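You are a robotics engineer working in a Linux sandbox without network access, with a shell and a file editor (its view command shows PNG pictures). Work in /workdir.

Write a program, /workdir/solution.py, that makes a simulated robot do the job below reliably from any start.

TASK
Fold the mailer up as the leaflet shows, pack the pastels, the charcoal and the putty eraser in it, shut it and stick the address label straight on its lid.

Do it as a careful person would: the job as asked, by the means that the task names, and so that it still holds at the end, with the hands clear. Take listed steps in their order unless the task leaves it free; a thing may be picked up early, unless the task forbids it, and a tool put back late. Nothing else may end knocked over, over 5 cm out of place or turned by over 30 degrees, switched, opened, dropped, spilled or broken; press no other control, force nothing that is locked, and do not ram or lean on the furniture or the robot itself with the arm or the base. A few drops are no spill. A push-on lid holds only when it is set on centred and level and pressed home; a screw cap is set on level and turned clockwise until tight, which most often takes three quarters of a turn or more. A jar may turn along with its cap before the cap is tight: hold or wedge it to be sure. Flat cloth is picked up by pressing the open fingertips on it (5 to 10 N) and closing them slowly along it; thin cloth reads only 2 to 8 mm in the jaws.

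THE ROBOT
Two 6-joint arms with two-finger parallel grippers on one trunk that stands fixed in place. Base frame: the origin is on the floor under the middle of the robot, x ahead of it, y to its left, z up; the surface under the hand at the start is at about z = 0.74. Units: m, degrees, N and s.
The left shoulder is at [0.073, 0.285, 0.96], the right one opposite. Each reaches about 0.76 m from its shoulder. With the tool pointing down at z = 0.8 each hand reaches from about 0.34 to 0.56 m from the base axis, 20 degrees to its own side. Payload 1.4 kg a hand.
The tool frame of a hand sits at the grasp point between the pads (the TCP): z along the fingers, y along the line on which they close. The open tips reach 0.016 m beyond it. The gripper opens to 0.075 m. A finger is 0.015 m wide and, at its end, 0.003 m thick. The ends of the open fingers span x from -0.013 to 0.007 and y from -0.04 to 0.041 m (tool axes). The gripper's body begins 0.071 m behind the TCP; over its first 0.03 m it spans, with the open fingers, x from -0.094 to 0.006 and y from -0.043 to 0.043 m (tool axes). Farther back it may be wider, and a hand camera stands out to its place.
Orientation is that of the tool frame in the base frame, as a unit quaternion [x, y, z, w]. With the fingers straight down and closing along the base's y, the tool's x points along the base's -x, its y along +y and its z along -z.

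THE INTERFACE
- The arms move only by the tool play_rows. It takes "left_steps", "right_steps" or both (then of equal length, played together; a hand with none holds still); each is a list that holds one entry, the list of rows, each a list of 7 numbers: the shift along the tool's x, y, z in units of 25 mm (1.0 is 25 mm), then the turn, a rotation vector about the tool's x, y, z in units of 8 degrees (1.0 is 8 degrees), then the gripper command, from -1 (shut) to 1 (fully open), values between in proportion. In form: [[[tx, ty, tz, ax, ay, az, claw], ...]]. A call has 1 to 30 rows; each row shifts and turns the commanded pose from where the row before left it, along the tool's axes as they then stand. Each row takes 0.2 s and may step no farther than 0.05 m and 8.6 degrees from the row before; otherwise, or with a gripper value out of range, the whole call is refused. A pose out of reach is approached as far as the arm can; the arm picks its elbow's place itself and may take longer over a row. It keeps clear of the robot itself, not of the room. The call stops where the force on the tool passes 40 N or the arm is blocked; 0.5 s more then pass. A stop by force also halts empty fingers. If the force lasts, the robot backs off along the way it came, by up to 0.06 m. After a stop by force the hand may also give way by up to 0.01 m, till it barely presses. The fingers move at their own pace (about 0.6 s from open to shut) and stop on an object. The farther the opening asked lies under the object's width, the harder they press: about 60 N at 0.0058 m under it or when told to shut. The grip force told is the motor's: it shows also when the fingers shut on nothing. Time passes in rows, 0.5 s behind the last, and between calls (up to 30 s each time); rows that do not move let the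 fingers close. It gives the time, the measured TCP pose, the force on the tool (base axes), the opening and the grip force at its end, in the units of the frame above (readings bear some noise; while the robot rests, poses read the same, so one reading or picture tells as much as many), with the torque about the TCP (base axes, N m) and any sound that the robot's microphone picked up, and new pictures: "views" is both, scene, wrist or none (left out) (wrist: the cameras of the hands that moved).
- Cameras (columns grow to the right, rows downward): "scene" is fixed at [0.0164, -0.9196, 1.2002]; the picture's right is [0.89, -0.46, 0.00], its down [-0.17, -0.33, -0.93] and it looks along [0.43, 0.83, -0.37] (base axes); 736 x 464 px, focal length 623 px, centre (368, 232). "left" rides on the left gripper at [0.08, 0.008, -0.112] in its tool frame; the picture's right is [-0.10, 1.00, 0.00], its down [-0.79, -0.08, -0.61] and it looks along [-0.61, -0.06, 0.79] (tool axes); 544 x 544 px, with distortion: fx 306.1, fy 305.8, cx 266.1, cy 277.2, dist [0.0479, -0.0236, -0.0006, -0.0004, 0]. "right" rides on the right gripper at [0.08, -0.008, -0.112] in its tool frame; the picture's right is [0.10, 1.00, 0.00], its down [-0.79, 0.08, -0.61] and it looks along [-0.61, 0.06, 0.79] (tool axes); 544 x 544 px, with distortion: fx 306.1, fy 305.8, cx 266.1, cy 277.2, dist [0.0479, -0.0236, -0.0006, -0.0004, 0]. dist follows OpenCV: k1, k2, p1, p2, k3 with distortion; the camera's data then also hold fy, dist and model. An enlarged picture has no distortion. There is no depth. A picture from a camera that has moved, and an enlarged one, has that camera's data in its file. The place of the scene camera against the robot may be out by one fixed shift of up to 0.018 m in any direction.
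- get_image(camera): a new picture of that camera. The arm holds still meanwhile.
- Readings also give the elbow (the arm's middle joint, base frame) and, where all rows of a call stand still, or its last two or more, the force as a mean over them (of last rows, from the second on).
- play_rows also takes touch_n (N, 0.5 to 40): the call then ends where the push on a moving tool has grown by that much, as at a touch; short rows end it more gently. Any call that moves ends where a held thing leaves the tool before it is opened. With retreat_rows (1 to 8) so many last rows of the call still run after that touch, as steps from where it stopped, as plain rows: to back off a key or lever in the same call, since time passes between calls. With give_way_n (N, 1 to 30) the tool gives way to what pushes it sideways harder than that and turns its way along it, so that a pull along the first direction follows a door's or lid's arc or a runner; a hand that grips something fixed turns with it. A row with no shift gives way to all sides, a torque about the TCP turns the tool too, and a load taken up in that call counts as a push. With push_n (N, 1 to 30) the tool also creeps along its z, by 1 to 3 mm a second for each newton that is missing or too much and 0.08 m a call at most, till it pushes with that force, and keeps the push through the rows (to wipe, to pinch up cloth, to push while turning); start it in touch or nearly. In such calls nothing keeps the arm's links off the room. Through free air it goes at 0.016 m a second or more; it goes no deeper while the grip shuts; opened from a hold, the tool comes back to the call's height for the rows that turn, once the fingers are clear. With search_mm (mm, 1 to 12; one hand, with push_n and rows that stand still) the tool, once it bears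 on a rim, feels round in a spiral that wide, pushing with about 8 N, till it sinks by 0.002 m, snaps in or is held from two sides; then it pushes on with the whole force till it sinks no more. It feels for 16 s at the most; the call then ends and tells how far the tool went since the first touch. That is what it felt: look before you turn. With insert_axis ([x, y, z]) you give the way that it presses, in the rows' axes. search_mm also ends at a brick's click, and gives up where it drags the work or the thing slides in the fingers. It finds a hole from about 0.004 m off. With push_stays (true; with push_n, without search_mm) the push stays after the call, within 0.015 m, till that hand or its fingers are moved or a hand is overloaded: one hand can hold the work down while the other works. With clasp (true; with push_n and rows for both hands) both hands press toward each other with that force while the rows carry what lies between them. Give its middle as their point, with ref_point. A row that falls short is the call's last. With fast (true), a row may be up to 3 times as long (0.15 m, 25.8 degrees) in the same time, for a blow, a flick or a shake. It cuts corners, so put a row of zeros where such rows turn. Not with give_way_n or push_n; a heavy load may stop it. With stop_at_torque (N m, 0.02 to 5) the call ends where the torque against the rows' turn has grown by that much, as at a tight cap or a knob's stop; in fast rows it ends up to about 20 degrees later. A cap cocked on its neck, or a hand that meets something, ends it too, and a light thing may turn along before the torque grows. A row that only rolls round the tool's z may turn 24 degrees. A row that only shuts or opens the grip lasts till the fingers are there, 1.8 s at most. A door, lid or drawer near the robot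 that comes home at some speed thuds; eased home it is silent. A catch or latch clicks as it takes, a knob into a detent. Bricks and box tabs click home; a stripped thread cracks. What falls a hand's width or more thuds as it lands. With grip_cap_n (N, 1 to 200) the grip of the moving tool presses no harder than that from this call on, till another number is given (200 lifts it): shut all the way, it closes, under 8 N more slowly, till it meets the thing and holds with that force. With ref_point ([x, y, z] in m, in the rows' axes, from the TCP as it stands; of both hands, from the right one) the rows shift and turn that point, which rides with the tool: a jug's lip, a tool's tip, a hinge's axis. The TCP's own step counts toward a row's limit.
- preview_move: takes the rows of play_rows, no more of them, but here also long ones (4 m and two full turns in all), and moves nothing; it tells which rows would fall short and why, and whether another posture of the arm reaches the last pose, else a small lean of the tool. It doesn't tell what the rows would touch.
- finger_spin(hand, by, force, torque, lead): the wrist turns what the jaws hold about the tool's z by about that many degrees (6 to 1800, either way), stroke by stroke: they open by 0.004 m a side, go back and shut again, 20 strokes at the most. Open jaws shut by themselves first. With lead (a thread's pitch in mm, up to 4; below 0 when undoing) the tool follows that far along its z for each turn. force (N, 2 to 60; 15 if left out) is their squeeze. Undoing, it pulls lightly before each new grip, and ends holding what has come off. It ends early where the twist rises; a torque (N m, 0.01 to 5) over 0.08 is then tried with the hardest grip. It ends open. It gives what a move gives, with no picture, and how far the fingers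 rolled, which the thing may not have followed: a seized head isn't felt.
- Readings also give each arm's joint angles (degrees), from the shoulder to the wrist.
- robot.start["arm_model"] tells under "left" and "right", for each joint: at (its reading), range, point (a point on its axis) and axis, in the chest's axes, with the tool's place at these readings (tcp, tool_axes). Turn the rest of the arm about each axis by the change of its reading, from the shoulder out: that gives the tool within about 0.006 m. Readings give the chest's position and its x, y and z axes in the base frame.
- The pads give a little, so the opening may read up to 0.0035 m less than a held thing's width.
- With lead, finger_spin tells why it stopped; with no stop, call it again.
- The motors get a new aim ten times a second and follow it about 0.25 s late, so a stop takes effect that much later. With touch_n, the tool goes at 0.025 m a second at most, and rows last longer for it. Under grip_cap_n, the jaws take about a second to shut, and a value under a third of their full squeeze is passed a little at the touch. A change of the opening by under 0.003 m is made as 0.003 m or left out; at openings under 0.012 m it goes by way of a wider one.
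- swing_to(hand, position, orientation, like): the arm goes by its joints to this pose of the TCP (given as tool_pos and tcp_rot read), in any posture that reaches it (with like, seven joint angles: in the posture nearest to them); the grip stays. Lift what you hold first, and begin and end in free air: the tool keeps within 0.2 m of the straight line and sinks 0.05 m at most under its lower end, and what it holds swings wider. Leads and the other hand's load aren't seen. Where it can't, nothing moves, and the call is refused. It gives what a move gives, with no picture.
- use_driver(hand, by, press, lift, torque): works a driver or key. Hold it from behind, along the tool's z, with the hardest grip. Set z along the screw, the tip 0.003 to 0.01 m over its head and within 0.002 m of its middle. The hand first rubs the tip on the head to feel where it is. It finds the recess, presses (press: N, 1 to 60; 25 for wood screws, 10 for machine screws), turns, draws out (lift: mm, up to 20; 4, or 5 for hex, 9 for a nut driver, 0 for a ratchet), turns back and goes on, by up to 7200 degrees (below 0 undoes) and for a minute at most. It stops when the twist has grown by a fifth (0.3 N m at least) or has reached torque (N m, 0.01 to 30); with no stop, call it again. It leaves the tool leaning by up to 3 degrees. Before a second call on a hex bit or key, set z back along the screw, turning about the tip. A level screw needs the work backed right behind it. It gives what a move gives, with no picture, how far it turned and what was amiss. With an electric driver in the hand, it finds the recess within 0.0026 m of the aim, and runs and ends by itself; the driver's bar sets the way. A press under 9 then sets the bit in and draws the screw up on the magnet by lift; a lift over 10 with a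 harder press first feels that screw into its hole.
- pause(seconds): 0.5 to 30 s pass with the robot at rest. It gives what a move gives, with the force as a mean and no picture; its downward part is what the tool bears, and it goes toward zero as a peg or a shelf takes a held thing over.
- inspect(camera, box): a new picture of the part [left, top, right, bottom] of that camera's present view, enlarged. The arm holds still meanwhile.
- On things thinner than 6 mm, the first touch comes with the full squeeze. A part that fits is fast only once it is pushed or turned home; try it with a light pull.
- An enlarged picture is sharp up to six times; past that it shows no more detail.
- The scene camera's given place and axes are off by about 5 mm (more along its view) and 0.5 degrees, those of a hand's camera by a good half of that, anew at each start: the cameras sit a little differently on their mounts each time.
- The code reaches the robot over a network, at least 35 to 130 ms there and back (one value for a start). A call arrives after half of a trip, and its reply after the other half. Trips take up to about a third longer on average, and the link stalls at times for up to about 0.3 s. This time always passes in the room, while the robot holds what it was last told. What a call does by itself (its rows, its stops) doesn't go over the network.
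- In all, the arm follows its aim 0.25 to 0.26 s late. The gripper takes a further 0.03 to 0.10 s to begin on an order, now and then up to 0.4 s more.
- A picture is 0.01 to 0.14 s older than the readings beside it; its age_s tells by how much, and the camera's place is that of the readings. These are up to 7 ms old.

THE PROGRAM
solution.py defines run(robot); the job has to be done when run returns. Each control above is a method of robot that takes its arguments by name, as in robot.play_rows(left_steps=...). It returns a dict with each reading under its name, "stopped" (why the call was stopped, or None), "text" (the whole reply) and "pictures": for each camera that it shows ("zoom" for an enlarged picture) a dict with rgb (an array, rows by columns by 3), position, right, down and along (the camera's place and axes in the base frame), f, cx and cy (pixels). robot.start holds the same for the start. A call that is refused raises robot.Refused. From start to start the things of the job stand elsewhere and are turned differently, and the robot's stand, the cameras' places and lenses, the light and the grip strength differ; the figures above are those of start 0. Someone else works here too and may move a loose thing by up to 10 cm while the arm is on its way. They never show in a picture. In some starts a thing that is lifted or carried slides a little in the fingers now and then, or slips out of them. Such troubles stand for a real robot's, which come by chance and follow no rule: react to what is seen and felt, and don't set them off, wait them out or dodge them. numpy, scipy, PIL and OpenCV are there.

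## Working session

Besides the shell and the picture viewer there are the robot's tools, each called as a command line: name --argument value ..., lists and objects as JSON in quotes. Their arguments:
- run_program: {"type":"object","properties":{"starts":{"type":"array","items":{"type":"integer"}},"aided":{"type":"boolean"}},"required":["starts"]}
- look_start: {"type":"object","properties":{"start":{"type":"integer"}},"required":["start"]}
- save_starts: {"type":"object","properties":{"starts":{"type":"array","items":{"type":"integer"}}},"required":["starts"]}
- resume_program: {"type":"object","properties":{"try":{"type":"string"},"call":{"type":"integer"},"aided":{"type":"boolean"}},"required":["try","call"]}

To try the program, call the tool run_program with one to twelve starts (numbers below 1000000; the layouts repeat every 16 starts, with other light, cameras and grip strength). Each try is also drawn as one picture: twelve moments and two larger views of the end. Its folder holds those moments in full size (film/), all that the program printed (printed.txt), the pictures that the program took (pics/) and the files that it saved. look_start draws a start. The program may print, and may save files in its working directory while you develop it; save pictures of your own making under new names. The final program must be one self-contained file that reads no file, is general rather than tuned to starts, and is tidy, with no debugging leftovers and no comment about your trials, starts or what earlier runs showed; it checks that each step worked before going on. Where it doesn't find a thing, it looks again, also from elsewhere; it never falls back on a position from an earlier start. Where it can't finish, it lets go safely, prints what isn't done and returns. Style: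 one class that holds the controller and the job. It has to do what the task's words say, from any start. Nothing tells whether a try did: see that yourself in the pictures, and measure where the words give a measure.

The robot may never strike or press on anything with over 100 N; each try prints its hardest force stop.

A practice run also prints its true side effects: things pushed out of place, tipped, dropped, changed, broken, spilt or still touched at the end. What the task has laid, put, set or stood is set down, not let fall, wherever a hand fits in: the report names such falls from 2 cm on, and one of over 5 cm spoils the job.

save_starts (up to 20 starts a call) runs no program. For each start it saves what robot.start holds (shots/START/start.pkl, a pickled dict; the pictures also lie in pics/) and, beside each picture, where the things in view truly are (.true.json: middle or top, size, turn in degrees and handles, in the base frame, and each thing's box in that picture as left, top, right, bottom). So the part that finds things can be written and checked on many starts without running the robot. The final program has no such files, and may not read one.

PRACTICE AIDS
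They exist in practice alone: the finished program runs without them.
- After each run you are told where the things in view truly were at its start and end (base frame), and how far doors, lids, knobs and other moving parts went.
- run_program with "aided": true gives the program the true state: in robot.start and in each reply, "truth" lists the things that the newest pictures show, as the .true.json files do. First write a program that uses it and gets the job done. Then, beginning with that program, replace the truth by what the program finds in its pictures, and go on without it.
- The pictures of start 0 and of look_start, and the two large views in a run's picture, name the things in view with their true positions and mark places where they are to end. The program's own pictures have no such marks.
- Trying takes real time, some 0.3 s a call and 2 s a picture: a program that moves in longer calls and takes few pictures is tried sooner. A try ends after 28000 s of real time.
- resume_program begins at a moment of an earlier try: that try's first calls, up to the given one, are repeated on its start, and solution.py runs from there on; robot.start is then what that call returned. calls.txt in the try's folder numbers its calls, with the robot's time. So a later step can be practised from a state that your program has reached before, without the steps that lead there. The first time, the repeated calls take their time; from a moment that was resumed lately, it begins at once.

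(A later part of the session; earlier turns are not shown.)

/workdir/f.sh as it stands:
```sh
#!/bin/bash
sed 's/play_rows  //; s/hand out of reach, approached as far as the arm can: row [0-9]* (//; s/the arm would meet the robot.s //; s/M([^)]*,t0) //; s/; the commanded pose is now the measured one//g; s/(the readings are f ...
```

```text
truly, parts that move: mailer back wall turns from 90 (shut) to 0 (open) degrees: -0 at the start, -0 to 146.7 on the way, 71 at the end; mailer left back ear turns from 90 (shut) to 0 (open) degrees: 0 at the start, -31.7 to 6.8 on the way, -10.8 at the end; mailer lid turns from 90 (shut) to 0 (open) degrees: -0 at the start, -44.5 to -0 on the way, -8.7 at the end; mailer right back ear turns from 90 (shut) to 0 (open) degrees: 0 at the start, -25.2 to 0 on the way, -10.5 at the end; mailer left outer wall turns from 90 (shut) to 0 (open) degrees: -0 at the start, -0 to 0.7 on the way, 0.2 at the end; mailer left lid wing turns from 90 (shut) to 0 (open) degrees: 0 at the start, -0.5 to 0.1 on the way, -0.5 at the end; mailer right inner wall turns from 90 (shut) to 0 (open) degrees: 0 at the start, -0.1 to 0 on the way, -0.1 at the end; mailer right lid wing turns from 90 (shut) to 0 (open) degrees: 0 at the start, -0.4 to 4 on the way, 2.4 at the end
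Trouble: the mailer isn't seen where it was
Trouble: an ear isn't folded in
Trouble: the right hand can't reach [ 0.49  -0.068  0.852]
Trouble: the right hand can't reach [ 0.49  -0.068  0.852]
Trouble: stopped in row 11 (right hand): the arm was blocked; the commanded pose is now the measured one

start 10: the program ran to its end; ended at 1340 s after 577 calls; force stops 0; side effects: none; picture: runs/085_start10/film.png
truly, at the start (base frame, m): mailer middle [0.3, 0.011, 0.741], turned -95.0 degrees; pastels middle [0.39, -0.435, 0.757], turned -91.0 degrees; mailer inside top [0.304, 0.011, 0.743], turned -95.0 degrees; charcoal middle [0.315, -0.43, 0.756], turned -97.0 degrees; putty eraser middle [0.251, -0.436, 0.756], turned -86.0 degrees; label middle [0.298, 0.33, 0.815], turned -90.0 degrees; mailer front wall middle [0.206, 0.019, 0.741], turned to 0.0 degrees (shut 90.0, open 0.0); mailer back wall middle [0.394, 0.003, 0.741], turned to -0.0 degrees (shut 90.0, open 0.0); mailer left outer wall middle [0.311, 0.145, 0.741], turned to -0.0 degrees (shut 90.0, open 0.0); mailer left front ear middle [0.217, 0.14, 0.741], turned to -0.0 degrees (shut 90.0, open 0.0); mailer right inner wall middle [0.283, -0.199, 0.741], turned to 0.0 degrees (shut 90.0, open 0.0); mailer right front ear middle [0.197, -0.102, 0.741], turned to -0.0 degrees (shut 90.0, open 0.0); mailer right outer wall middle [0.289, -0.123, 0.741], turned to -0.0 degrees (shut 90.0, open 0.0); mailer left wall top middle [0.314, 0.183, 0.741], turned to 0.0 degrees (shut 90.0, open 0.0); mailer left back ear middle [0.403, 0.124, 0.741], turned to 0.0 degrees (shut 90.0, open 0.0); mailer right wall top middle [0.286, -0.161, 0.741], turned to 0.0 degrees (shut 90.0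, open 0.0)
truly, at the end (base frame, m): label middle [0.298, 0.33, 0.815], turned -90.0 degrees; mailer right wall top middle [0.369, -0.045, 0.813], turned to 88.0 degrees (shut 90.0, open 0.0); label feeder middle [0.324, 0.33, 0.777], turned -90.0 degrees; mailer lid middle [0.393, 0.048, 0.81], turned to 91.4 degrees (shut 90.0, open 0.0); mailer right lid wing middle [0.372, -0.037, 0.784], turned to 89.2 degrees (shut 90.0, open 0.0); mailer right inner wall middle [0.37, -0.041, 0.778], turned to 91.4 degrees (shut 90.0, open 0.0); mailer right outer wall middle [0.368, -0.048, 0.777], turned to 89.6 degrees (shut 90.0, open 0.0); mailer back wall middle [0.449, 0.033, 0.777], turned to 90.9 degrees (shut 90.0, open 0.0); mailer tuck flap middle [0.338, 0.062, 0.776], turned to 88.2 degrees (shut 90.0, open 0.0); mailer front wall middle [0.335, 0.062, 0.777], turned to 89.4 degrees (shut 90.0, open 0.0); mailer left wall top middle [0.416, 0.14, 0.813], turned to 87.6 degrees (shut 90.0, open 0.0); mailer left lid wing middle [0.416, 0.132, 0.784], turned to 89.2 degrees (shut 90.0, open 0.0); mailer left inner wall middle [0.415, 0.136, 0.778], turned to 91.8 degrees (shut 90.0, open 0.0); folded orange t-shirt middle [0.322, 0.535, 0.771], turned -89.0 degrees; mailer left outer wall middle [0.417, 0.143, 0.777], turned to 89.6 degrees (shut 90.0, open 0.0); mailer left front ear middle [0.384, 0.148, 0.776], turned to 89.5 degrees (shut 90.0, open 0.0)
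truly, parts that move: mailer front wall turns from 90 (shut) to 0 (open) degrees: 0 at the start, 0 to 153.2 on the way, 89.4 at the end; mailer back wall turns from 90 (shut) to 0 (open) degrees: -0 at the start, -0 to 146.2 on the way, 90.9 at the end; mailer left outer wall turns from 90 (shut) to 0 (open) degrees: -0 at the start, -0.2 to 90 on the way, 89.6 at the end; mailer left front ear turns from 90 (shut) to 0 (open) degrees: -0 at the start, -52.1 to 137.5 on the way, 89.5 at the end; mailer right inner wall turns from 90 (shut) to 0 (open) degrees: 0 at the start, 0 to 106.4 on the way, 91.4 at the end; mailer right front ear turns from 90 (shut) to 0 (open) degrees: -0 at the start, -52.1 to 138.1 on the way, 89.5 at the end; mailer right outer wall turns from 90 (shut) to 0 (open) degrees: -0 at the start, -0 to 90.2 on the way, 89.6 at the end; mailer left wall top turns from 90 (shut) to 0 (open) degrees: 0 at the start, -0.6 to 89 on the way, 87.6 at the end
Trouble: the mailer won't slide to its working place
Trouble: an arm fell short of its aim
Trouble: an arm fell short of its aim
Trouble: an arm fell short of its aim
Trouble: an arm fell short of its aim

start 4: the program ran to its end; ended at 436 s after 186 calls; force stops 1, the hardest at 40 N; side effects: none; picture: runs/085_start4/film.png
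truly, at the start (base frame, m): mailer middle [0.277, 0.12, 0.741], turned -95.0 degrees; pastels middle [0.418, -0.348, 0.757], turned -107.0 degrees; mailer inside top [0.281, 0.12, 0.743], turned -95.0 degrees; charcoal middle [0.347, -0.323, 0.756], turned -113.0 degrees; putty eraser middle [0.283, -0.311, 0.756], turned -102.0 degrees; label middle [0.348, 0.43, 0.815], turned -90.0 degrees; mailer right inner wall middle [0.257, -0.09, 0.741], turned to 0.0 degrees (shut 90.0, open 0.0); mailer right wall top middle [0.261, -0.052, 0.741], turned to 0.0 degrees (shut 90.0, open 0.0); mailer right outer wall middle [0.265, -0.013, 0.741], turned to -0.0 degrees (shut 90.0, open 0.0); mailer right back ear middle [0.359, -0.009, 0.741], turned to 0.0 degrees (shut 90.0, open 0.0); mailer front wall middle [0.183, 0.129, 0.741], turned to -0.0 degrees (shut 90.0, open 0.0); mailer back wall middle [0.371, 0.111, 0.741], turned to -0.0 degrees (shut 90.0, open 0.0); mailer right front ear middle [0.173, 0.008, 0.741], turned to -0.0 degrees (shut 90.0, open 0.0); picking board middle [0.356, -0.326, 0.744], turned -110.0 degrees; mailer right lid wing middle [0.453, -0.01, 0.741], turned to 0.0 degrees (shut 90.0, open 0.0); mailer left outer wall middle [0.29, 0.254, 0.741], turned to -0.0 degrees (shut 90.0, open 0.0)
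truly, at the end (base frame, m): mailer middle [0.434, 0.177, 0.742], turned 4.0 degrees; pastels middle [0.418, -0.348, 0.757], turned -107.0 degrees; mailer inside top [0.434, 0.181, 0.743], turned 4.0 degrees; charcoal middle [0.347, -0.323, 0.756], turned -113.0 degrees; putty eraser middle [0.283, -0.311, 0.756], turned -102.0 degrees; mailer front wall middle [0.439, 0.109, 0.776], turned to 75.0 degrees (shut 90.0, open 0.0); mailer left lid wing middle [0.308, 0.336, 0.809], turned to 11.4 degrees (shut 90.0, open 0.0); mailer tuck flap middle [0.415, 0.425, 0.848], turned to -0.2 degrees (shut 90.0, open 0.0); mailer right front ear middle [0.544, 0.14, 0.781], turned to 63.3 degrees (shut 90.0, open 0.0); mailer left front ear middle [0.337, 0.127, 0.781], turned to 78.1 degrees (shut 90.0, open 0.0); mailer lid middle [0.421, 0.348, 0.805], turned to 0.4 degrees (shut 90.0, open 0.0); label feeder middle [0.374, 0.43, 0.777], turned -90.0 degrees; mailer left back ear middle [0.306, 0.256, 0.758], turned to 0.5 degrees (shut 90.0, open 0.0); mailer back wall middle [0.427, 0.267, 0.759], turned to 29.2 degrees (shut 90.0, open 0.0); mailer right outer wall middle [0.568, 0.187, 0.742], turned to 0.2 degrees (shut 90.0, open 0.0); mailer left outer wall middle [0.3, 0.167, 0.742], turned to 0.6 degrees (shut 90.0, open 0.0)
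truly, parts that move: mailer right inner wall turns from 90 (shut) to 0 (open) degrees: 0 at the start, 0 to 0 on the way, 0 at the end; mailer right wall top turns from 90 (shut) to 0 (open) degrees: 0 at the start, -0.1 to 0.1 on the way, -0.1 at the end; mailer right outer wall turns from 90 (shut) to 0 (open) degrees: -0 at the start, -0 to 1.8 on the way, 0.2 at the end; mailer right back ear turns from 90 (shut) to 0 (open) degrees: 0 at the start, 0 to 0.6 on the way, 0.6 at the end; mailer front wall turns from 90 (shut) to 0 (open) degrees: -0 at the start, -0 to 153.3 on the way, 75 at the end; mailer back wall turns from 90 (shut) to 0 (open) degrees: -0 at the start, -0 to 88 on the way, 29.2 at the end; mailer right front ear turns from 90 (shut) to 0 (open) degrees: -0 at the start, -52.5 to 131.8 on the way, 63.3 at the end; mailer right lid wing turns from 90 (shut) to 0 (open) degrees: 0 at the start, -2.1 to 0.2 on the way, -1 at the end
Trouble: stopped in row 8 (left hand): the force on the tool passed its limit at 40 N (the readings are from after the stop); the commanded pose is now the measured one
Trouble: the fingers have missed the lid panel
Trouble: the mailer isn't seen where it was
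Trouble: the mailer isn't seen where it was
Trouble: the fingers have missed the lid panel

start 6: the program ran to its end; ended at 1306 s after 559 calls; force stops 0; side effects: none; picture: runs/085_start6/film.png
truly, at the start (base frame, m): mailer middle [0.304, 0.042, 0.741], turned -73.0 degrees; pastels middle [0.426, -0.358, 0.757], turned -91.0 degrees; mailer inside top [0.308, 0.043, 0.743], turned -73.0 degrees; charcoal middle [0.351, -0.353, 0.756], turned -97.0 degrees; putty eraser middle [0.286, -0.359, 0.756], turned -86.0 degrees; label middle [0.348, 0.43, 0.815], turned -90.0 degrees; picking board middle [0.361, -0.354, 0.744], turned -94.0 degrees; mailer right inner wall middle [0.367, -0.16, 0.741], turned to 0.0 degrees (shut 90.0, open 0.0); mailer front wall middle [0.214, 0.014, 0.741], turned to 0.0 degrees (shut 90.0, open 0.0); mailer right wall top middle [0.356, -0.123, 0.741], turned to 0.0 degrees (shut 90.0, open 0.0); mailer left outer wall middle [0.264, 0.17, 0.741], turned to -0.0 degrees (shut 90.0, open 0.0); mailer left front ear middle [0.179, 0.13, 0.741], turned to -0.0 degrees (shut 90.0, open 0.0); mailer back wall middle [0.394, 0.07, 0.741], turned to -0.0 degrees (shut 90.0, open 0.0); mailer right outer wall middle [0.344, -0.086, 0.741], turned to -0.0 degrees (shut 90.0, open 0.0); mailer left wall top middle [0.252, 0.207, 0.741], turned to 0.0 degrees (shut 90.0, open 0.0); mailer left back ear middle [0.357, 0.186, 0.741], turned to 0.0 degrees (shut 90.0, open 0.0)
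truly, at the end (base frame, m): label middle [0.394, 0.043, 0.812], turned -104.0 degrees; label feeder middle [0.374, 0.43, 0.777], turned -90.0 degrees; picking board middle [0.361, -0.354, 0.744], turned -94.0 degrees; mailer left wall top middle [0.418, 0.139, 0.813], turned to 87.3 degrees (shut 90.0, open 0.0); mailer left outer wall middle [0.419, 0.142, 0.777], turned to 89.6 degrees (shut 90.0, open 0.0); mailer right wall top middle [0.373, -0.046, 0.813], turned to 90.0 degrees (shut 90.0, open 0.0); mailer front wall middle [0.338, 0.06, 0.777], turned to 89.3 degrees (shut 90.0, open 0.0); mailer lid middle [0.396, 0.046, 0.81], turned to 91.3 degrees (shut 90.0, open 0.0); mailer leaflet middle [0.628, -0.286, 0.873], turned -90.0 degrees; mailer right outer wall middle [0.372, -0.049, 0.777], turned to 89.6 degrees (shut 90.0, open 0.0); mailer right lid wing middle [0.376, -0.039, 0.784], turned to 89.2 degrees (shut 90.0, open 0.0); folded orange t-shirt middle [0.372, 0.635, 0.771], turned -89.0 degrees; folded orange t-shirt middle [0.381, 0.628, 0.75], turned -91.0 degrees; mailer back wall middle [0.452, 0.032, 0.777], turned to 91.0 degrees (shut 90.0, open 0.0)
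truly, parts that move: mailer right inner wall turns from 90 (shut) to 0 (open) degrees: 0 at the start, 0 to 104.5 on the way, 89.4 at the end; mailer front wall turns from 90 (shut) to 0 (open) degrees: 0 at the start, 0 to 153.7 on the way, 89.3 at the end; mailer right wall top turns from 90 (shut) to 0 (open) degrees: 0 at the start, -0.8 to 99.4 on the way, 90 at the end; mailer left outer wall turns from 90 (shut) to 0 (open) degrees: -0 at the start, -0 to 90 on the way, 89.6 at the end; mailer left front ear turns from 90 (shut) to 0 (open) degrees: -0 at the start, -53.9 to 145.7 on the way, 89.5 at the end; mailer back wall turns from 90 (shut) to 0 (open) degrees: -0 at the start, -0 to 146 on the way, 91 at the end; mailer right outer wall turns from 90 (shut) to 0 (open) degrees: -0 at the start, -0 to 90.3 on the way, 89.6 at the end; mailer left wall top turns from 90 (shut) to 0 (open) degrees: 0 at the start, -0.6 to 88 on the way, 87.3 at the end
The mailer is folded, packed, shut and labelled.

start 8: the program ran to its end; ended at 1225 s after 561 calls; force stops 2, the hardest at 50 N; side effects: none; picture: runs/085_start8/film.png
truly, at the start (base frame, m): mailer middle [0.415, 0.09, 0.741], turned -90.0 degrees; pastels middle [0.46, -0.344, 0.757], turned -123.0 degrees; mailer inside top [0.419, 0.09, 0.743], turned -90.0 degrees; charcoal middle [0.399, -0.3, 0.756], turned -129.0 degrees; putty eraser middle [0.341, -0.271, 0.756], turned -118.0 degrees; label middle [0.398, 0.43, 0.815], turned -90.0 degrees; mailer front wall middle [0.321, 0.09, 0.741], turned to 0.0 degrees (shut 90.0, open 0.0); mailer right inner wall middle [0.416, -0.121, 0.741], turned to 0.0 degrees (shut 90.0, open 0.0); mailer right wall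 top middle [0.416, -0.083, 0.741], turned to 0.0 degrees (shut 90.0, open 0.0); mailer right front ear middle [0.323, -0.031, 0.741], turned to -0.0 degrees (shut 90.0, open 0.0); mailer left front ear middle [0.322, 0.212, 0.741], turned to -0.0 degrees (shut 90.0, open 0.0); picking board middle [0.407, -0.306, 0.744], turned -126.0 degrees; mailer right outer wall middle [0.416, -0.044, 0.741], turned to -0.0 degrees (shut 90.0, open 0.0); mailer left outer wall middle [0.415, 0.224, 0.741], turned to -0.0 degrees (shut 90.0, open 0.0); mailer back wall middle [0.51, 0.09, 0.741], turned to -0.0 degrees (shut 90.0, open 0.0); mailer left wall top middle [0.415, 0.263, 0.741], turned to 0.0 degrees (shut 90.0, open 0.0)
truly, at the end (base frame, m): label middle [0.384, 0.035, 0.812], turned -101.0 degrees; label feeder middle [0.424, 0.43, 0.777], turned -90.0 degrees; picking board middle [0.407, -0.306, 0.744], turned -126.0 degrees; mailer left wall top middle [0.404, 0.137, 0.813], turned to 86.9 degrees (shut 90.0, open 0.0); mailer left outer wall middle [0.405, 0.14, 0.777], turned to 89.6 degrees (shut 90.0, open 0.0); mailer left inner wall middle [0.403, 0.133, 0.778], turned to 92.5 degrees (shut 90.0, open 0.0); mailer right wall top middle [0.369, -0.05, 0.813], turned to 90.1 degrees (shut 90.0, open 0.0); mailer lid middle [0.387, 0.043, 0.81], turned to 91.3 degrees (shut 90.0, open 0.0); mailer front wall middle [0.327, 0.054, 0.777], turned to 88.4 degrees (shut 90.0, open 0.0); mailer right outer wall middle [0.368, -0.054, 0.777], turned to 89.6 degrees (shut 90.0, open 0.0); mailer right front ear middle [0.284, -0.045, 0.775], turned to -66.9 degrees (shut 90.0, open 0.0); mailer right lid wing middle [0.372, -0.043, 0.784], turned to 89.2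 degrees (shut 90.0, open 0.0); folded orange t-shirt middle [0.422, 0.635, 0.771], turned -89.0 degrees; folded orange t-shirt middle [0.431, 0.628, 0.75], turned -91.0 degrees; mailer back wall middle [0.444, 0.032, 0.777], turned to 91.0 degrees (shut 90.0, open 0.0); mailer leaflet middle [0.679, -0.285, 0.873], turned -90.0 degrees
truly, parts that move: mailer front wall turns from 90 (shut) to 0 (open) degrees: 0 at the start, 0 to 151.2 on the way, 88.4 at the end; mailer right inner wall turns from 90 (shut) to 0 (open) degrees: 0 at the start, 0 to 109.3 on the way, 89.3 at the end; mailer right wall top turns from 90 (shut) to 0 (open) degrees: 0 at the start, -0.7 to 99 on the way, 90.1 at the end; mailer right front ear turns from 90 (shut) to 0 (open) degrees: -0 at the start, -71.2 to -0 on the way, -66.9 at the end; mailer left front ear turns from 90 (shut) to 0 (open) degrees: -0 at the start, -44.9 to 146 on the way, 89.5 at the end; mailer right outer wall turns from 90 (shut) to 0 (open) degrees: -0 at the start, -0 to 90.2 on the way, 89.6 at the end; mailer left outer wall turns from 90 (shut) to 0 (open) degrees: -0 at the start, -0.2 to 90.3 on the way, 89.6 at the end; mailer back wall turns from 90 (shut) to 0 (open) degrees: -0 at the start, -0 to 144.9 on the way, 91 at the end
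Trouble: stopped in row 8 (left hand): the force on the tool passed its limit at 50 N (the readings are from after the stop); the commanded pose is now the measured one
Trouble: stopped in row 23 (right hand): the force on the tool passed its limit at 43 N (the readings are from after the stop); the commanded pose is now the measured one
The mailer is folded, packed, shut and labelled.

start 9: the program ran to its end; ended at 393 s after 234 calls; force stops 0; side effects: none; picture: runs/085_start9/film.png
truly, at the start (base frame, m): mailer middle [0.294, 0.007, 0.741], turned -96.0 degrees; pastels middle [0.463, -0.331, 0.757], turned -86.0 degrees; mailer inside top [0.298, 0.006, 0.743], turned -96.0 degrees; charcoal middle [0.388, -0.332, 0.756], turned -92.0 degrees; putty eraser middle [0.325, -0.344, 0.756], turned -81.0 degrees; label middle [0.348, 0.38, 0.815], turned -90.0 degrees; picking board middle [0.398, -0.332, 0.744], turned -89.0 degrees; mailer front wall middle [0.2, 0.016, 0.741], turned to -0.0 degrees (shut 90.0, open 0.0); mailer left outer wall middle [0.307, 0.14, 0.741], turned to -0.0 degrees (shut 90.0, open 0.0); mailer left front ear middle [0.213, 0.137, 0.741], turned to -0.0 degrees (shut 90.0, open 0.0); mailer left wall top middle [0.311, 0.179, 0.741], turned to 0.0 degrees (shut 90.0, open 0.0); mailer right inner wall middle [0.272, -0.203, 0.741], turned to 0.0 degrees (shut 90.0, open 0.0); mailer back wall middle [0.388, -0.003, 0.741], turned to -0.0 degrees (shut 90.0, open 0.0); mailer left back ear middle [0.398, 0.118, 0.741], turned to 0.0 degrees (shut 90.0, open 0.0); mailer right wall top middle [0.276, -0.165, 0.741], turned to 0.0 degrees (shut 90.0, open 0.0); mailer left inner wall middle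 [0.315, 0.217, 0.741], turned to 0.0 degrees (shut 90.0, open 0.0)
truly, at the end (base frame, m): mailer middle [0.352, 0.029, 0.742], turned -101.0 degrees; pastels middle [0.463, -0.331, 0.757], turned -86.0 degrees; mailer inside top [0.356, 0.029, 0.743], turned -101.0 degrees; charcoal middle [0.388, -0.332, 0.756], turned -92.0 degrees; putty eraser middle [0.325, -0.344, 0.756], turned -81.0 degrees; label middle [0.348, 0.38, 0.815], turned -90.0 degrees; label feeder middle [0.374, 0.38, 0.777], turned -90.0 degrees; mailer right wall top middle [0.318, -0.14, 0.742], turned to 0.2 degrees (shut 90.0, open 0.0); mailer right outer wall middle [0.326, -0.102, 0.742], turned to 0.0 degrees (shut 90.0, open 0.0); mailer right front ear middle [0.237, -0.071, 0.742], turned to 0.0 degrees (shut 90.0, open 0.0); mailer right inner wall middle [0.31, -0.177, 0.742], turned to 0.1 degrees (shut 90.0, open 0.0); mailer right back ear middle [0.419, -0.108, 0.741], turned to -0.0 degrees (shut 90.0, open 0.0); mailer left inner wall middle [0.394, 0.236, 0.742], turned to 0.0 degrees (shut 90.0, open 0.0); mailer front wall middle [0.26, 0.048, 0.742], turned to 0.0 degrees (shut 90.0, open 0.0); mailer left wall top middle [0.386, 0.199, 0.742], turned to 0.2 degrees (shut 90.0, open 0.0); mailer left front ear middle [0.285, 0.167, 0.742], turned to 0.0 degrees (shut 90.0, open 0.0)
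truly, parts that move: mailer front wall turns from 90 (shut) to 0 (open) degrees: -0 at the start, -0 to -0 on the way, 0 at the end; mailer left outer wall turns from 90 (shut) to 0 (open) degrees: -0 at the start, -0 to -0 on the way, -0 at the end; mailer left front ear turns from 90 (shut) to 0 (open) degrees: -0 at the start, -0 to -0 on the way, 0 at the end; mailer left wall top turns from 90 (shut) to 0 (open) degrees: 0 at the start, 0 to 0.2 on the way, 0.2 at the end; mailer right inner wall turns from 90 (shut) to 0 (open) degrees: 0 at the start, 0 to 0.1 on the way, 0.1 at the end; mailer back wall turns from 90 (shut) to 0 (open) degrees: -0 at the start, -0 to -0 on the way, 0 at the end; mailer left back ear turns from 90 (shut) to 0 (open) degrees: 0 at the start, 0 to 0 on the way, 0 at the end; mailer right wall top turns from 90 (shut) to 0 (open) degrees: 0 at the start, 0 to 0.2 on the way, 0.2 at the end
Trouble: the mailer won't slide to its working place
Trouble: the mailer won't slide to its working place
Trouble: the mailer won't slide to its working place
Trouble: the mailer won't slide to its working place
Not done: lay the blank square; fold up the front wall; fold in one front ear; fold in the other front ear; fold up the back wall; roll in one side; roll in the other side; set the mailer ready; pack the charcoal; pack the pastels; pack the putty eraser; fold the tuck flap; fold the right wing; fold the left wing; shut the lid; lay the label on the lid; press the label on

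start 11: the program ran to its end; ended at 1554 s after 766 calls; force stops 0; side effects: none; picture: runs/085_start11/film.png
truly, at the start (base frame, m): mailer middle [0.353, 0.055, 0.741], turned -94.0 degrees; pastels middle [0.438, -0.364, 0.757], turned -88.0 degrees; mailer inside top [0.357, 0.055, 0.743], turned -94.0 degrees; charcoal middle [0.363, -0.362, 0.756], turned -94.0 degrees; putty eraser middle [0.299, -0.371, 0.756], turned -83.0 degrees; label middle [0.398, 0.38, 0.815], turned -90.0 degrees; mailer front wall middle [0.259, 0.062, 0.741], turned to -0.0 degrees (shut 90.0, open 0.0); mailer right inner wall middle [0.339, -0.155, 0.741], turned to 0.0 degrees (shut 90.0, open 0.0); picking board middle [0.373, -0.362, 0.744], turned -91.0 degrees; mailer right wall top middle [0.342, -0.117, 0.741], turned to 0.0 degrees (shut 90.0, open 0.0); mailer right front ear middle [0.252, -0.06, 0.741], turned to -0.0 degrees (shut 90.0, open 0.0); mailer left front ear middle [0.268, 0.183, 0.741], turned to 0.0 degrees (shut 90.0, open 0.0); mailer right outer wall middle [0.344, -0.078, 0.741], turned to -0.0 degrees (shut 90.0, open 0.0); mailer left outer wall middle [0.362, 0.189, 0.741], turned to 0.0 degrees (shut 90.0, open 0.0); mailer back wall middle [0.447, 0.049, 0.741], turned to 0.0 degrees (shut 90.0, open 0.0); mailer left wall top middle [0.364, 0.228, 0.741], turned to 0.0 degrees (shut 90.0, open 0.0)
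truly, at the end (base frame, m): label middle [0.397, 0.038, 0.812], turned -101.0 degrees; mailer lid middle [0.395, 0.047, 0.81], turned to 91.3 degrees (shut 90.0, open 0.0); mailer right wall top middle [0.376, -0.046, 0.813], turned to 89.4 degrees (shut 90.0, open 0.0); mailer right lid wing middle [0.379, -0.039, 0.784], turned to 89.2 degrees (shut 90.0, open 0.0); mailer right outer wall middle [0.376, -0.05, 0.777], turned to 89.6 degrees (shut 90.0, open 0.0); mailer tuck flap middle [0.34, 0.058, 0.776], turned to 88.3 degrees (shut 90.0, open 0.0); mailer front wall middle [0.337, 0.059, 0.777], turned to 89.4 degrees (shut 90.0, open 0.0); mailer back wall middle [0.452, 0.035, 0.777], turned to 91.0 degrees (shut 90.0, open 0.0); mailer left wall top middle [0.414, 0.14, 0.813], turned to 83.7 degrees (shut 90.0, open 0.0); mailer left lid wing middle [0.414, 0.132, 0.784], turned to 89.2 degrees (shut 90.0, open 0.0); mailer left inner wall middle [0.413, 0.137, 0.778], turned to 95.6 degrees (shut 90.0, open 0.0); mailer left outer wall middle [0.414, 0.144, 0.777], turned to 89.6 degrees (shut 90.0, open 0.0); label feeder middle [0.424, 0.38, 0.777], turned -90.0 degrees; folded orange t-shirt middle [0.422, 0.585, 0.771], turned -89.0 degrees; folded orange t-shirt middle [0.431, 0.578, 0.75], turned -91.0 degrees; picking board middle [0.373, -0.362, 0.744], turned -91.0 degrees
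truly, parts that move: mailer front wall turns from 90 (shut) to 0 (open) degrees: -0 at the start, -0 to 152.4 on the way, 89.4 at the end; mailer right inner wall turns from 90 (shut) to 0 (open) degrees: 0 at the start, 0 to 103.7 on the way, 90 at the end; mailer right wall top turns from 90 (shut) to 0 (open) degrees: 0 at the start, -0.6 to 99.3 on the way, 89.4 at the end; mailer right front ear turns from 90 (shut) to 0 (open) degrees: -0 at the start, -49.6 to 139.3 on the way, 89.5 at the end; mailer left front ear turns from 90 (shut) to 0 (open) degrees: 0 at the start, -49.6 to 140.6 on the way, 89.5 at the end; mailer right outer wall turns from 90 (shut) to 0 (open) degrees: -0 at the start, -0 to 90.3 on the way, 89.6 at the end; mailer left outer wall turns from 90 (shut) to 0 (open) degrees: 0 at the start, -0.2 to 90.3 on the way, 89.6 at the end; mailer back wall turns from 90 (shut) to 0 (open) degrees: 0 at the start, 0 to 146.2 on the way, 91 at the end
Trouble: the charcoal isn't in the fingers
Trouble: the label isn't seen on the lid
Trouble: the label isn't seen on the lid
Trouble: the label isn't seen on the lid
Trouble: the label isn't seen on the lid

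start 12: the program ran to its end; ended at 442 s after 251 calls; force stops 0; side effects: none; picture: runs/085_start12/film.png
truly, at the start (base frame, m): mailer middle [0.253, 0.022, 0.741], turned -96.0 degrees; pastels middle [0.37, -0.406, 0.757], turned -90.0 degrees; mailer inside top [0.257, 0.021, 0.743], turned -96.0 degrees; charcoal middle [0.295, -0.401, 0.756], turned -96.0 degrees; putty eraser middle [0.231, -0.408, 0.756], turned -85.0 degrees; label middle [0.298, 0.38, 0.815], turned -90.0 degrees; mailer back wall middle [0.347, 0.013, 0.741], turned to -0.0 degrees (shut 90.0, open 0.0); mailer right inner wall middle [0.232, -0.188, 0.741], turned to 0.0 degrees (shut 90.0, open 0.0); mailer front wall middle [0.159, 0.031, 0.741], turned to -0.0 degrees (shut 90.0, open 0.0); mailer left outer wall middle [0.266, 0.155, 0.741], turned to -0.0 degrees (shut 90.0, open 0.0); picking board middle [0.305, -0.402, 0.744], turned -93.0 degrees; mailer left back ear middle [0.357, 0.134, 0.741], turned to 0.0 degrees (shut 90.0, open 0.0); mailer right wall top middle [0.236, -0.15, 0.741], turned to 0.0 degrees (shut 90.0, open 0.0); mailer right outer wall middle [0.24, -0.112, 0.741], turned to -0.0 degrees (shut 90.0, open 0.0); mailer right back ear middle [0.334, -0.108, 0.741], turned to 0.0 degrees (shut 90.0, open 0.0); mailer left front ear middle [0.172, 0.152, 0.741], turned to -0.0 degrees (shut 90.0, open 0.0)
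truly, at the end (base frame, m): mailer middle [0.334, 0.033, 0.742], turned -108.0 degrees; pastels middle [0.37, -0.406, 0.757], turned -90.0 degrees; mailer inside top [0.338, 0.031, 0.743], turned -108.0 degrees; charcoal middle [0.295, -0.401, 0.756], turned -96.0 degrees; putty eraser middle [0.231, -0.408, 0.756], turned -85.0 degrees; label middle [0.298, 0.38, 0.815], turned -90.0 degrees; label feeder middle [0.324, 0.38, 0.777], turned -90.0 degrees; mailer right wall top middle [0.282, -0.132, 0.742], turned to 0.4 degrees (shut 90.0, open 0.0); mailer right outer wall middle [0.294, -0.095, 0.742], turned to 0.0 degrees (shut 90.0, open 0.0); mailer right front ear middle [0.209, -0.055, 0.742], turned to 0.0 degrees (shut 90.0, open 0.0); mailer right inner wall middle [0.27, -0.169, 0.742], turned to 0.1 degrees (shut 90.0, open 0.0); mailer right back ear middle [0.386, -0.111, 0.742], turned to 0.0 degrees (shut 90.0, open 0.0); mailer front wall middle [0.244, 0.061, 0.742], turned to 0.0 degrees (shut 90.0, open 0.0); mailer left inner wall middle [0.398, 0.234, 0.742], turned to 0.1 degrees (shut 90.0, open 0.0); mailer left wall top middle [0.386, 0.197, 0.742], turned to 0.3 degrees (shut 90.0, open 0.0); mailer left front ear middle [0.282, 0.177, 0.742], turned to 0.0 degrees (shut 90.0, open 0.0)
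truly, parts that move: mailer back wall turns from 90 (shut) to 0 (open) degrees: -0 at the start, -0 to -0 on the way, -0 at the end; mailer right inner wall turns from 90 (shut) to 0 (open) degrees: 0 at the start, 0 to 0.1 on the way, 0.1 at the end; mailer front wall turns from 90 (shut) to 0 (open) degrees: -0 at the start, -0 to -0 on the way, 0 at the end; mailer left outer wall turns from 90 (shut) to 0 (open) degrees: -0 at the start, -0 to -0 on the way, -0 at the end; mailer left back ear turns from 90 (shut) to 0 (open) degrees: 0 at the start, 0 to 0 on the way, 0 at the end; mailer right wall top turns from 90 (shut) to 0 (open) degrees: 0 at the start, 0 to 0.4 on the way, 0.4 at the end; mailer right outer wall turns from 90 (shut) to 0 (open) degrees: -0 at the start, -0 to -0 on the way, 0 at the end; mailer right back ear turns from 90 (shut) to 0 (open) degrees: 0 at the start, 0 to 0 on the way, 0 at the end
Trouble: the mailer won't slide to its working place
Trouble: the mailer won't slide to its working place
Trouble: the mailer won't slide to its working place
Trouble: the mailer won't slide to its working place
Not done: lay the blank square; fold up the front wall; fold in one front ear; fold in the other front ear; fold up the back wall; roll in one side; roll in the other side; set the mailer ready; pack the charcoal; pack the pastels; pack the putty eraser; fold the tuck flap; fold the right wing; fold the left wing; shut the lid; lay the label on the lid; press the label on

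start 15: the program ran to its end; ended at 857 s after 358 calls; force stops 0; side effects: none; picture: runs/085_start15/film.png
truly, at the start (base frame, m): mailer middle [0.332, 0.062, 0.741], turned -100.0 degrees; pastels middle [0.384, -0.338, 0.757], turned -84.0 degrees; mailer inside top [0.336, 0.062, 0.743], turned -100.0 degrees; charcoal middle [0.309, -0.342, 0.756], turned -90.0 degrees; putty eraser middle [0.245, -0.356, 0.756], turned -79.0 degrees; label middle [0.298, 0.38, 0.815], turned -90.0 degrees; mailer right inner wall middle [0.294, -0.145, 0.741], turned to 0.0 degrees (shut 90.0, open 0.0); mailer front wall middle [0.24, 0.08, 0.741], turned to 0.0 degrees (shut 90.0, open 0.0); mailer left outer wall middle [0.357, 0.194, 0.741], turned to -0.0 degrees (shut 90.0, open 0.0); mailer right wall top middle [0.301, -0.108, 0.741], turned to 0.0 degrees (shut 90.0, open 0.0); mailer left front ear middle [0.263, 0.199, 0.741], turned to -0.0 degrees (shut 90.0, open 0.0); mailer back wall middle [0.425, 0.045, 0.741], turned to -0.0 degrees (shut 90.0, open 0.0); picking board middle [0.319, -0.342, 0.744], turned -87.0 degrees; mailer left wall top middle [0.364, 0.232, 0.741], turned to 0.0 degrees (shut 90.0, open 0.0); mailer left back ear middle [0.446, 0.165, 0.741], turned to 0.0 degrees (shut 90.0, open 0.0); mailer right outer wall middle [0.308, -0.069, 0.741], turned to -0.0 degrees (shut 90.0, open 0.0)
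truly, at the end (base frame, m): mailer middle [0.363, 0.066, 0.741], turned -91.0 degrees; pastels middle [0.384, -0.338, 0.757], turned -84.0 degrees; mailer inside top [0.367, 0.066, 0.743], turned -91.0 degrees; charcoal middle [0.309, -0.342, 0.756], turned -90.0 degrees; putty eraser middle [0.245, -0.356, 0.756], turned -79.0 degrees; label middle [0.298, 0.38, 0.815], turned -90.0 degrees; mailer right lid wing middle [0.447, -0.048, 0.865], turned to 1.2 degrees (shut 90.0, open 0.0); mailer right inner wall middle [0.362, -0.135, 0.773], turned to 31.1 degrees (shut 90.0, open 0.0); mailer right front ear middle [0.33, -0.033, 0.775], turned to 79.6 degrees (shut 90.0, open 0.0); mailer right back ear middle [0.396, -0.033, 0.776], turned to 81.3 degrees (shut 90.0, open 0.0); mailer right wall top middle [0.362, -0.106, 0.75], turned to 3.8 degrees (shut 90.0, open 0.0); label feeder middle [0.324, 0.38, 0.777], turned -90.0 degrees; mailer right outer wall middle [0.362, -0.067, 0.745], turned to 6.2 degrees (shut 90.0, open 0.0); mailer lid middle [0.448, 0.066, 0.864], turned to -24.4 degrees (shut 90.0, open 0.0); mailer tuck flap middle [0.486, 0.065, 0.945], turned to -0.0 degrees (shut 90.0, open 0.0); mailer front wall middle [0.305, 0.067, 0.777], turned to 91.1 degrees (shut 90.0, open 0.0)
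truly, parts that move: mailer right inner wall turns from 90 (shut) to 0 (open) degrees: 0 at the start, 0 to 40.1 on the way, 31.1 at the end; mailer front wall turns from 90 (shut) to 0 (open) degrees: 0 at the start, 0 to 155.1 on the way, 91.1 at the end; mailer left outer wall turns from 90 (shut) to 0 (open) degrees: -0 at the start, -0.1 to 90 on the way, 89.6 at the end; mailer right wall top turns from 90 (shut) to 0 (open) degrees: 0 at the start, -0.6 to 3.8 on the way, 3.8 at the end; mailer left front ear turns from 90 (shut) to 0 (open) degrees: -0 at the start, -58.6 to 140.1 on the way, 89.5 at the end; mailer back wall turns from 90 (shut) to 0 (open) degrees: -0 at the start, -0 to 147.2 on the way, 89 at the end; mailer left wall top turns from 90 (shut) to 0 (open) degrees: 0 at the start, -0.6 to 93.8 on the way, 88.4 at the end; mailer left back ear turns from 90 (shut) to 0 (open) degrees: 0 at the start, -12.6 to 140.8 on the way, 89.5 at the end
Trouble: the fingers have missed the right side
Trouble: the fingers have missed the right side
Trouble: the fingers have missed the right side
Trouble: the fingers have missed the right side
Not done: roll in the other side; set the mailer ready; pack the charcoal; pack the pastels; pack the putty eraser; fold the tuck flap; fold the right wing; fold the left wing; shut the lid; lay the label on the lid; press the label on

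start 18: the program ran to its end; ended at 1465 s after 748 calls; force stops 0; side effects: none; picture: runs/085_start18/film.png
truly, at the start (base frame, m): mailer middle [0.336, -0.048, 0.741], turned -62.0 degrees; pastels middle [0.386, -0.415, 0.757], turned -84.0 degrees; mailer inside top [0.34, -0.046, 0.743], turned -62.0 degrees; charcoal middle [0.311, -0.418, 0.756], turned -90.0 degrees; putty eraser middle [0.248, -0.431, 0.756], turned -79.0 degrees; label middle [0.348, 0.28, 0.815], turned -90.0 degrees; mailer front wall middle [0.253, -0.093, 0.741], turned to 0.0 degrees (shut 90.0, open 0.0); mailer left front ear middle [0.197, 0.015, 0.741], turned to -0.0 degrees (shut 90.0, open 0.0); mailer left outer wall middle [0.273, 0.07, 0.741], turned to -0.0 degrees (shut 90.0, open 0.0); mailer left wall top middle [0.254, 0.104, 0.741], turned to 0.0 degrees (shut 90.0, open 0.0); mailer right front ear middle [0.312, -0.199, 0.741], turned to -0.0 degrees (shut 90.0, open 0.0); mailer back wall middle [0.42, -0.003, 0.741], turned to -0.0 degrees (shut 90.0, open 0.0); mailer right outer wall middle [0.4, -0.166, 0.741], turned to -0.0 degrees (shut 90.0, open 0.0); mailer left back ear middle [0.361, 0.103, 0.741], turned to 0.0 degrees (shut 90.0, open 0.0); mailer left inner wall middle [0.236, 0.138, 0.741], turned to 0.0 degrees (shut 90.0, open 0.0); mailer right wall top middle [0.418, -0.2, 0.741], turned to 0.0 degrees (shut 90.0, open 0.0)
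truly, at the end (base frame, m): label middle [0.395, 0.041, 0.812], turned -99.0 degrees; mailer right wall top middle [0.377, -0.049, 0.813], turned to 88.3 degrees (shut 90.0, open 0.0); mailer right lid wing middle [0.38, -0.041, 0.784], turned to 89.2 degrees (shut 90.0, open 0.0); mailer right outer wall middle [0.376, -0.052, 0.777], turned to 89.6 degrees (shut 90.0, open 0.0); mailer lid middle [0.392, 0.045, 0.81], turned to 91.4 degrees (shut 90.0, open 0.0); label feeder middle [0.374, 0.28, 0.777], turned -90.0 degrees; mailer front wall middle [0.332, 0.054, 0.777], turned to 89.4 degrees (shut 90.0, open 0.0); mailer tuck flap middle [0.335, 0.054, 0.776], turned to 88.2 degrees (shut 90.0, open 0.0); mailer back wall middle [0.449, 0.037, 0.777], turned to 90.9 degrees (shut 90.0, open 0.0); folded orange t-shirt middle [0.372, 0.485, 0.771], turned -89.0 degrees; folded orange t-shirt middle [0.381, 0.478, 0.75], turned -91.0 degrees; mailer left wall top middle [0.405, 0.14, 0.813], turned to 87.6 degrees (shut 90.0, open 0.0); mailer left front ear middle [0.373, 0.144, 0.776], turned to 89.5 degrees (shut 90.0, open 0.0); mailer left outer wall middle [0.406, 0.143, 0.777], turned to 89.6 degrees (shut 90.0, open 0.0); mailer left lid wing middle [0.405, 0.132, 0.784], turned to 89.2 degrees (shut 90.0, open 0.0); mailer left inner wall middle [0.405, 0.136, 0.778], turned to 91.8 degrees (shut 90.0, open 0.0)
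truly, parts that move: mailer front wall turns from 90 (shut) to 0 (open) degrees: 0 at the start, 0 to 153.8 on the way, 89.4 at the end; mailer left front ear turns from 90 (shut) to 0 (open) degrees: -0 at the start, -54.3 to 133 on the way, 89.5 at the end; mailer left outer wall turns from 90 (shut) to 0 (open) degrees: -0 at the start, -0 to 90.3 on the way, 89.6 at the end; mailer left wall top turns from 90 (shut) to 0 (open) degrees: 0 at the start, -0.9 to 99.2 on the way, 87.6 at the end; mailer right front ear turns from 90 (shut) to 0 (open) degrees: -0 at the start, -54.3 to 144.3 on the way, 89.5 at the end; mailer back wall turns from 90 (shut) to 0 (open) degrees: -0 at the start, -0 to 142 on the way, 90.9 at the end; mailer right outer wall turns from 90 (shut) to 0 (open) degrees: -0 at the start, -0 to 90 on the way, 89.6 at the end; mailer left back ear turns from 90 (shut) to 0 (open) degrees: 0 at the start, -12.4 to 140.6 on the way, 89.5 at the end
Trouble: the label isn't seen on the lid
Trouble: the label isn't seen on the lid
Trouble: the label isn't seen on the lid
Trouble: the label isn't seen on the lid
Not done: press the label on
```

```bash
cd /workdir; for s in 9 12; do echo "--- $s"; sed -n '/===== 1/,$p' runs/085_start$s/log.txt | ./f.sh 150 | head -14; done; echo; sed -n '/===== 1/,/===== 2/p' runs/085_start10/log.txt | ./f.sh 150 | head -16
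```

```text
--- 9
===== 1 lay the blank square call 26 t 66.0 03:22:34
28 SIGHT label 0.88 341,380,-90 true 348,380,815,-90,0
30 SEE r 0.90/223 mv 0.7,0.6,0.1 err 3,-11,-0 
42 SEE r 0.94/389 mv -0.5,-29.0,-8.2 err 2,-13,-0 
44 SEE r 0.86/233 mv 0.9,2.4,-0.1 err 3,-10,-0 
56 SEE r 0.95/390 mv -1.1,-25.7,-8.6 err 3,-13,-1 
58 SEE r 0.84/237 mv 0.9,2.6,-0.1 err 4,-11,-1 
70 SEE r 0.95/389 mv 0.0,-24.1,-9.8 err 3,-13,-1 
72 SEE r 0.85/232 mv 1.0,1.8,-0.0 err 4,-11,-1 
84 SEE r 0.95/398 mv 0.2,-24.3,-9.5 err 3,-13,-1 
84 TROUBLE the mailer won't slide to its working place ['square_up:1258', 'slide_home:1048', 'require:688']
87 SEE r 0.92/419 mv 0.5,1.3,-0.1 err 4,-12,-1 
89 SEE r 0.86/228 mv 0.2,1.2,0.0 err 4,-10,-1 
99 SEE r 0.94/390 mv 0.1,-23.9,-9.6 err 3,-13,-1 
--- 12
===== 1 lay the blank square call 26 t 67.5 03:23:00
28 SIGHT label 0.38 340,259,-96 true 298,380,815,-90,0
30 SIGHT label 0.88 289,377,-90 true 298,380,815,-90,0
32 SEE r 0.85/209 mv 0.8,1.3,-0.0 err 5,-6,0 
44 SEE r 0.95/387 mv -11.1,-55.8,-12.7 err 6,-8,0 
46 SEE r 0.85/224 mv 0.4,3.0,-0.1 err 6,-5,0 
58 SEE r 0.94/385 mv -11.7,-57.7,-15.2 err 5,-8,-0 
60 SEE r 0.85/225 mv 0.0,2.1,0.0 err 5,-5,-0 
72 SEE r 0.95/394 mv -12.0,-49.9,-16.5 err 6,-7,-1 
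74 SEE r 0.85/224 mv -0.2,2.1,-0.0 err 6,-5,-1 
86 SEE r 0.95/406 mv -11.4,-46.9,-16.5 err 6,-8,-1 
86 TROUBLE the mailer won't slide to its working place ['square_up:1258', 'slide_home:1048', 'require:688']
89 SEE r 0.93/421 mv 0.5,2.2,-0.2 err 6,-5,-1 
91 SEE r 0.81/221 mv -0.6,0.6,0.1 err 6,-5,-1 

===== 1 lay the blank square call 26 t 66.7 03:22:47
28 SIGHT label 0.35 400,301,-84 true 298,330,815,-90,0
30 SIGHT label 0.90 294,331,-92 true 298,330,815,-90,0
32 SEE r 0.90/220 mv 0.5,1.0,0.0 err 1,-2,0 
42 SEE r 0.93/399 mv -0.8,-31.5,8.3 err 1,-5,0 
44 SEE r 0.88/268 mv -0.3,1.0,-0.0 err 0,-4,0 
56 SEE r 0.91/398 mv -1.0,-12.7,5.9 err 1,-4,-0 
58 SEE r 0.90/274 mv -0.2,1.0,-0.0 err 0,-3,-0 
68 SEE r 0.90/401 mv -1.1,-10.0,3.9 err -0,-4,-0 
70 SEE r 0.87/271 mv 0.2,1.0,0.0 err -0,-3,-0 
80 SEE r 0.90/402 mv -1.3,-10.3,3.9 err 0,-4,-0 
80 TROUBLE the mailer won't slide to its working place ['square_up:1258', 'slide_home:1048', 'require:688']
83 SEE r 0.90/414 mv -0.1,0.3,-0.0 err 0,-4,-0 
85 SEE r 0.88/269 mv -0.0,0.7,0.0 err 0,-3,-0 
95 SEE r 0.87/405 mv 1.1,-1.6,0.5 err 0,-5,-0 
===== 2 fold up the front wall call 95 t 176.1 03:24:23
```

View /workdir/runs/085_start9/film.png

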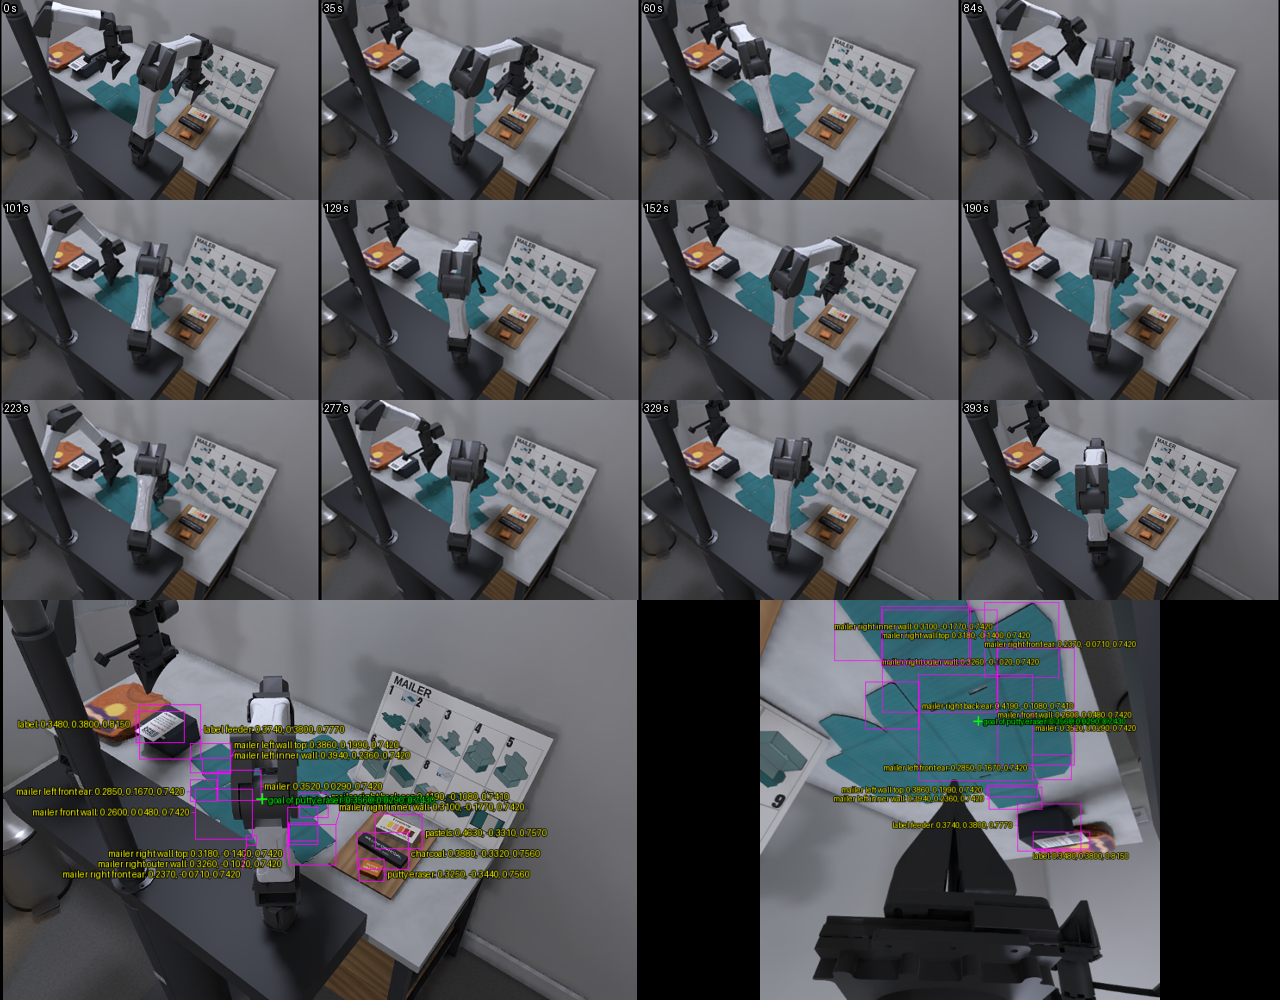

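```bash
cd /workdir; sed -n '44,58p' runs/085_start9/calls.txt | cut -c1-200; ls runs/085_start9 | head -30 | tr '\n' ' '; for s in 0 1 4 5 6 8 9 10 11 12 15 18; do echo "$s $(grep misfit runs/085_start$s/log.txt) | $(sed -n '/===== 1 /,/===== 2 /p' runs/085_start$s/log.txt | grep -E 'SEE r 0.../[34]' | head -4| awk '{print $6}' | tr '\n' ' ')"; done | cut -c1-200
```

```text
44 93.5 s get_image
45 95.3 s play_rows
46 96.5 s play_rows
47 98.7 s play_rows
48 99.4 s play_rows
49 100.2 s play_rows
50 101.0 s play_rows
51 101.8 s play_rows
52 102.5 s play_rows
53 104.1 s play_rows
54 106.1 s play_rows
55 109.4 s play_rows
56 109.5 s get_image
57 113.5 s play_rows
58 113.6 s get_image
calls.txt ck_0.pkl ck_1.pkl film film.png log.txt pics printed.txt solution.py view_030.pkl view_042.pkl view_044.pkl view_056.pkl view_058.pkl view_070.pkl view_072.pkl view_084.pkl view_087.pkl view_089.pkl view_099.pkl view_101.pkl view_112.pkl view_114.pkl view_124.pkl view_126.pkl view_135.pkl view_138.pkl view_140.pkl view_150.pkl view_152.pkl 0 26 misfit [1.6 1.1 1.1 0.9 2.7 2.5 1.2 1.4 1.5 4.2] | 5.6,-10.5,0.7 -0.7,0.3,-1.3 
1 26 misfit [1.5 2.2 1.4 0.7 2.2 1.5 0.9 0.8 3.1] | 0.4,1.6,0.0 1.5,-1.2,1.1 
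4 26 misfit [1.2 0.8 0.9 1.1 3.4 1.3 1.2 0.7 0.8 1.4] | -1.0,-26.0,4.9 -0.4,-7.3,3.2 0.4,-1.2,0.3 
5 26 misfit [1.5 1.1 1.1 1.2 2.9 0.6 1.3 1.1 0.8 1. ] | 7.3,-49.2,17.2 -2.6,-21.4,9.4 -1.2,-12.7,5.1 -0.5,-6.3,2.4 
6 26 misfit [1.7 1.1 1.3 0.7 2.4 1.2 1.  1.4 1.2 2.4] | 4.2,-11.4,1.2 0.4,0.7,-0.2 
8 26 misfit [1.6 1.2 1.3 1.9 1.2 1.5 1.  1.7] | -0.4,-0.7,0.2 
9 26 misfit [1.4 1.1 1.1 0.6 2.4 2.  1.6 1.5 1.7 3.4] | -0.5,-29.0,-8.2 -1.1,-25.7,-8.6 0.0,-24.1,-9.8 0.2,-24.3,-9.5 
10 26 misfit [1.4 0.9 0.7 0.9 3.  1.7 1.  1.3 1.4 3.1] | -0.8,-31.5,8.3 -1.0,-12.7,5.9 -1.1,-10.0,3.9 -1.3,-10.3,3.9 
11 26 misfit [1.8 1.3 1.8 1.2 1.8 2.1 0.9 1.  1.  3.1] | -1.9,-1.0,0.8 
12 26 misfit [1.9 1.3 1.2 1.2 3.7 1.  0.9 1.  1.1 2.3] | -11.1,-55.8,-12.7 -11.7,-57.7,-15.2 -12.0,-49.9,-16.5 -11.4,-46.9,-16.5 
15 26 misfit [2.2 1.1 0.9 0.6 2.9 1.3 1.1 0.9 1.  2.8] | -5.2,-7.7,0.1 1.1,1.3,0.4 
18 26 misfit [1.  1.5 1.6 2.1 1.5 1.1 1.  1.1 2.7] | -1.0,-9.3,3.4 1.3,0.4,-0.4 
```

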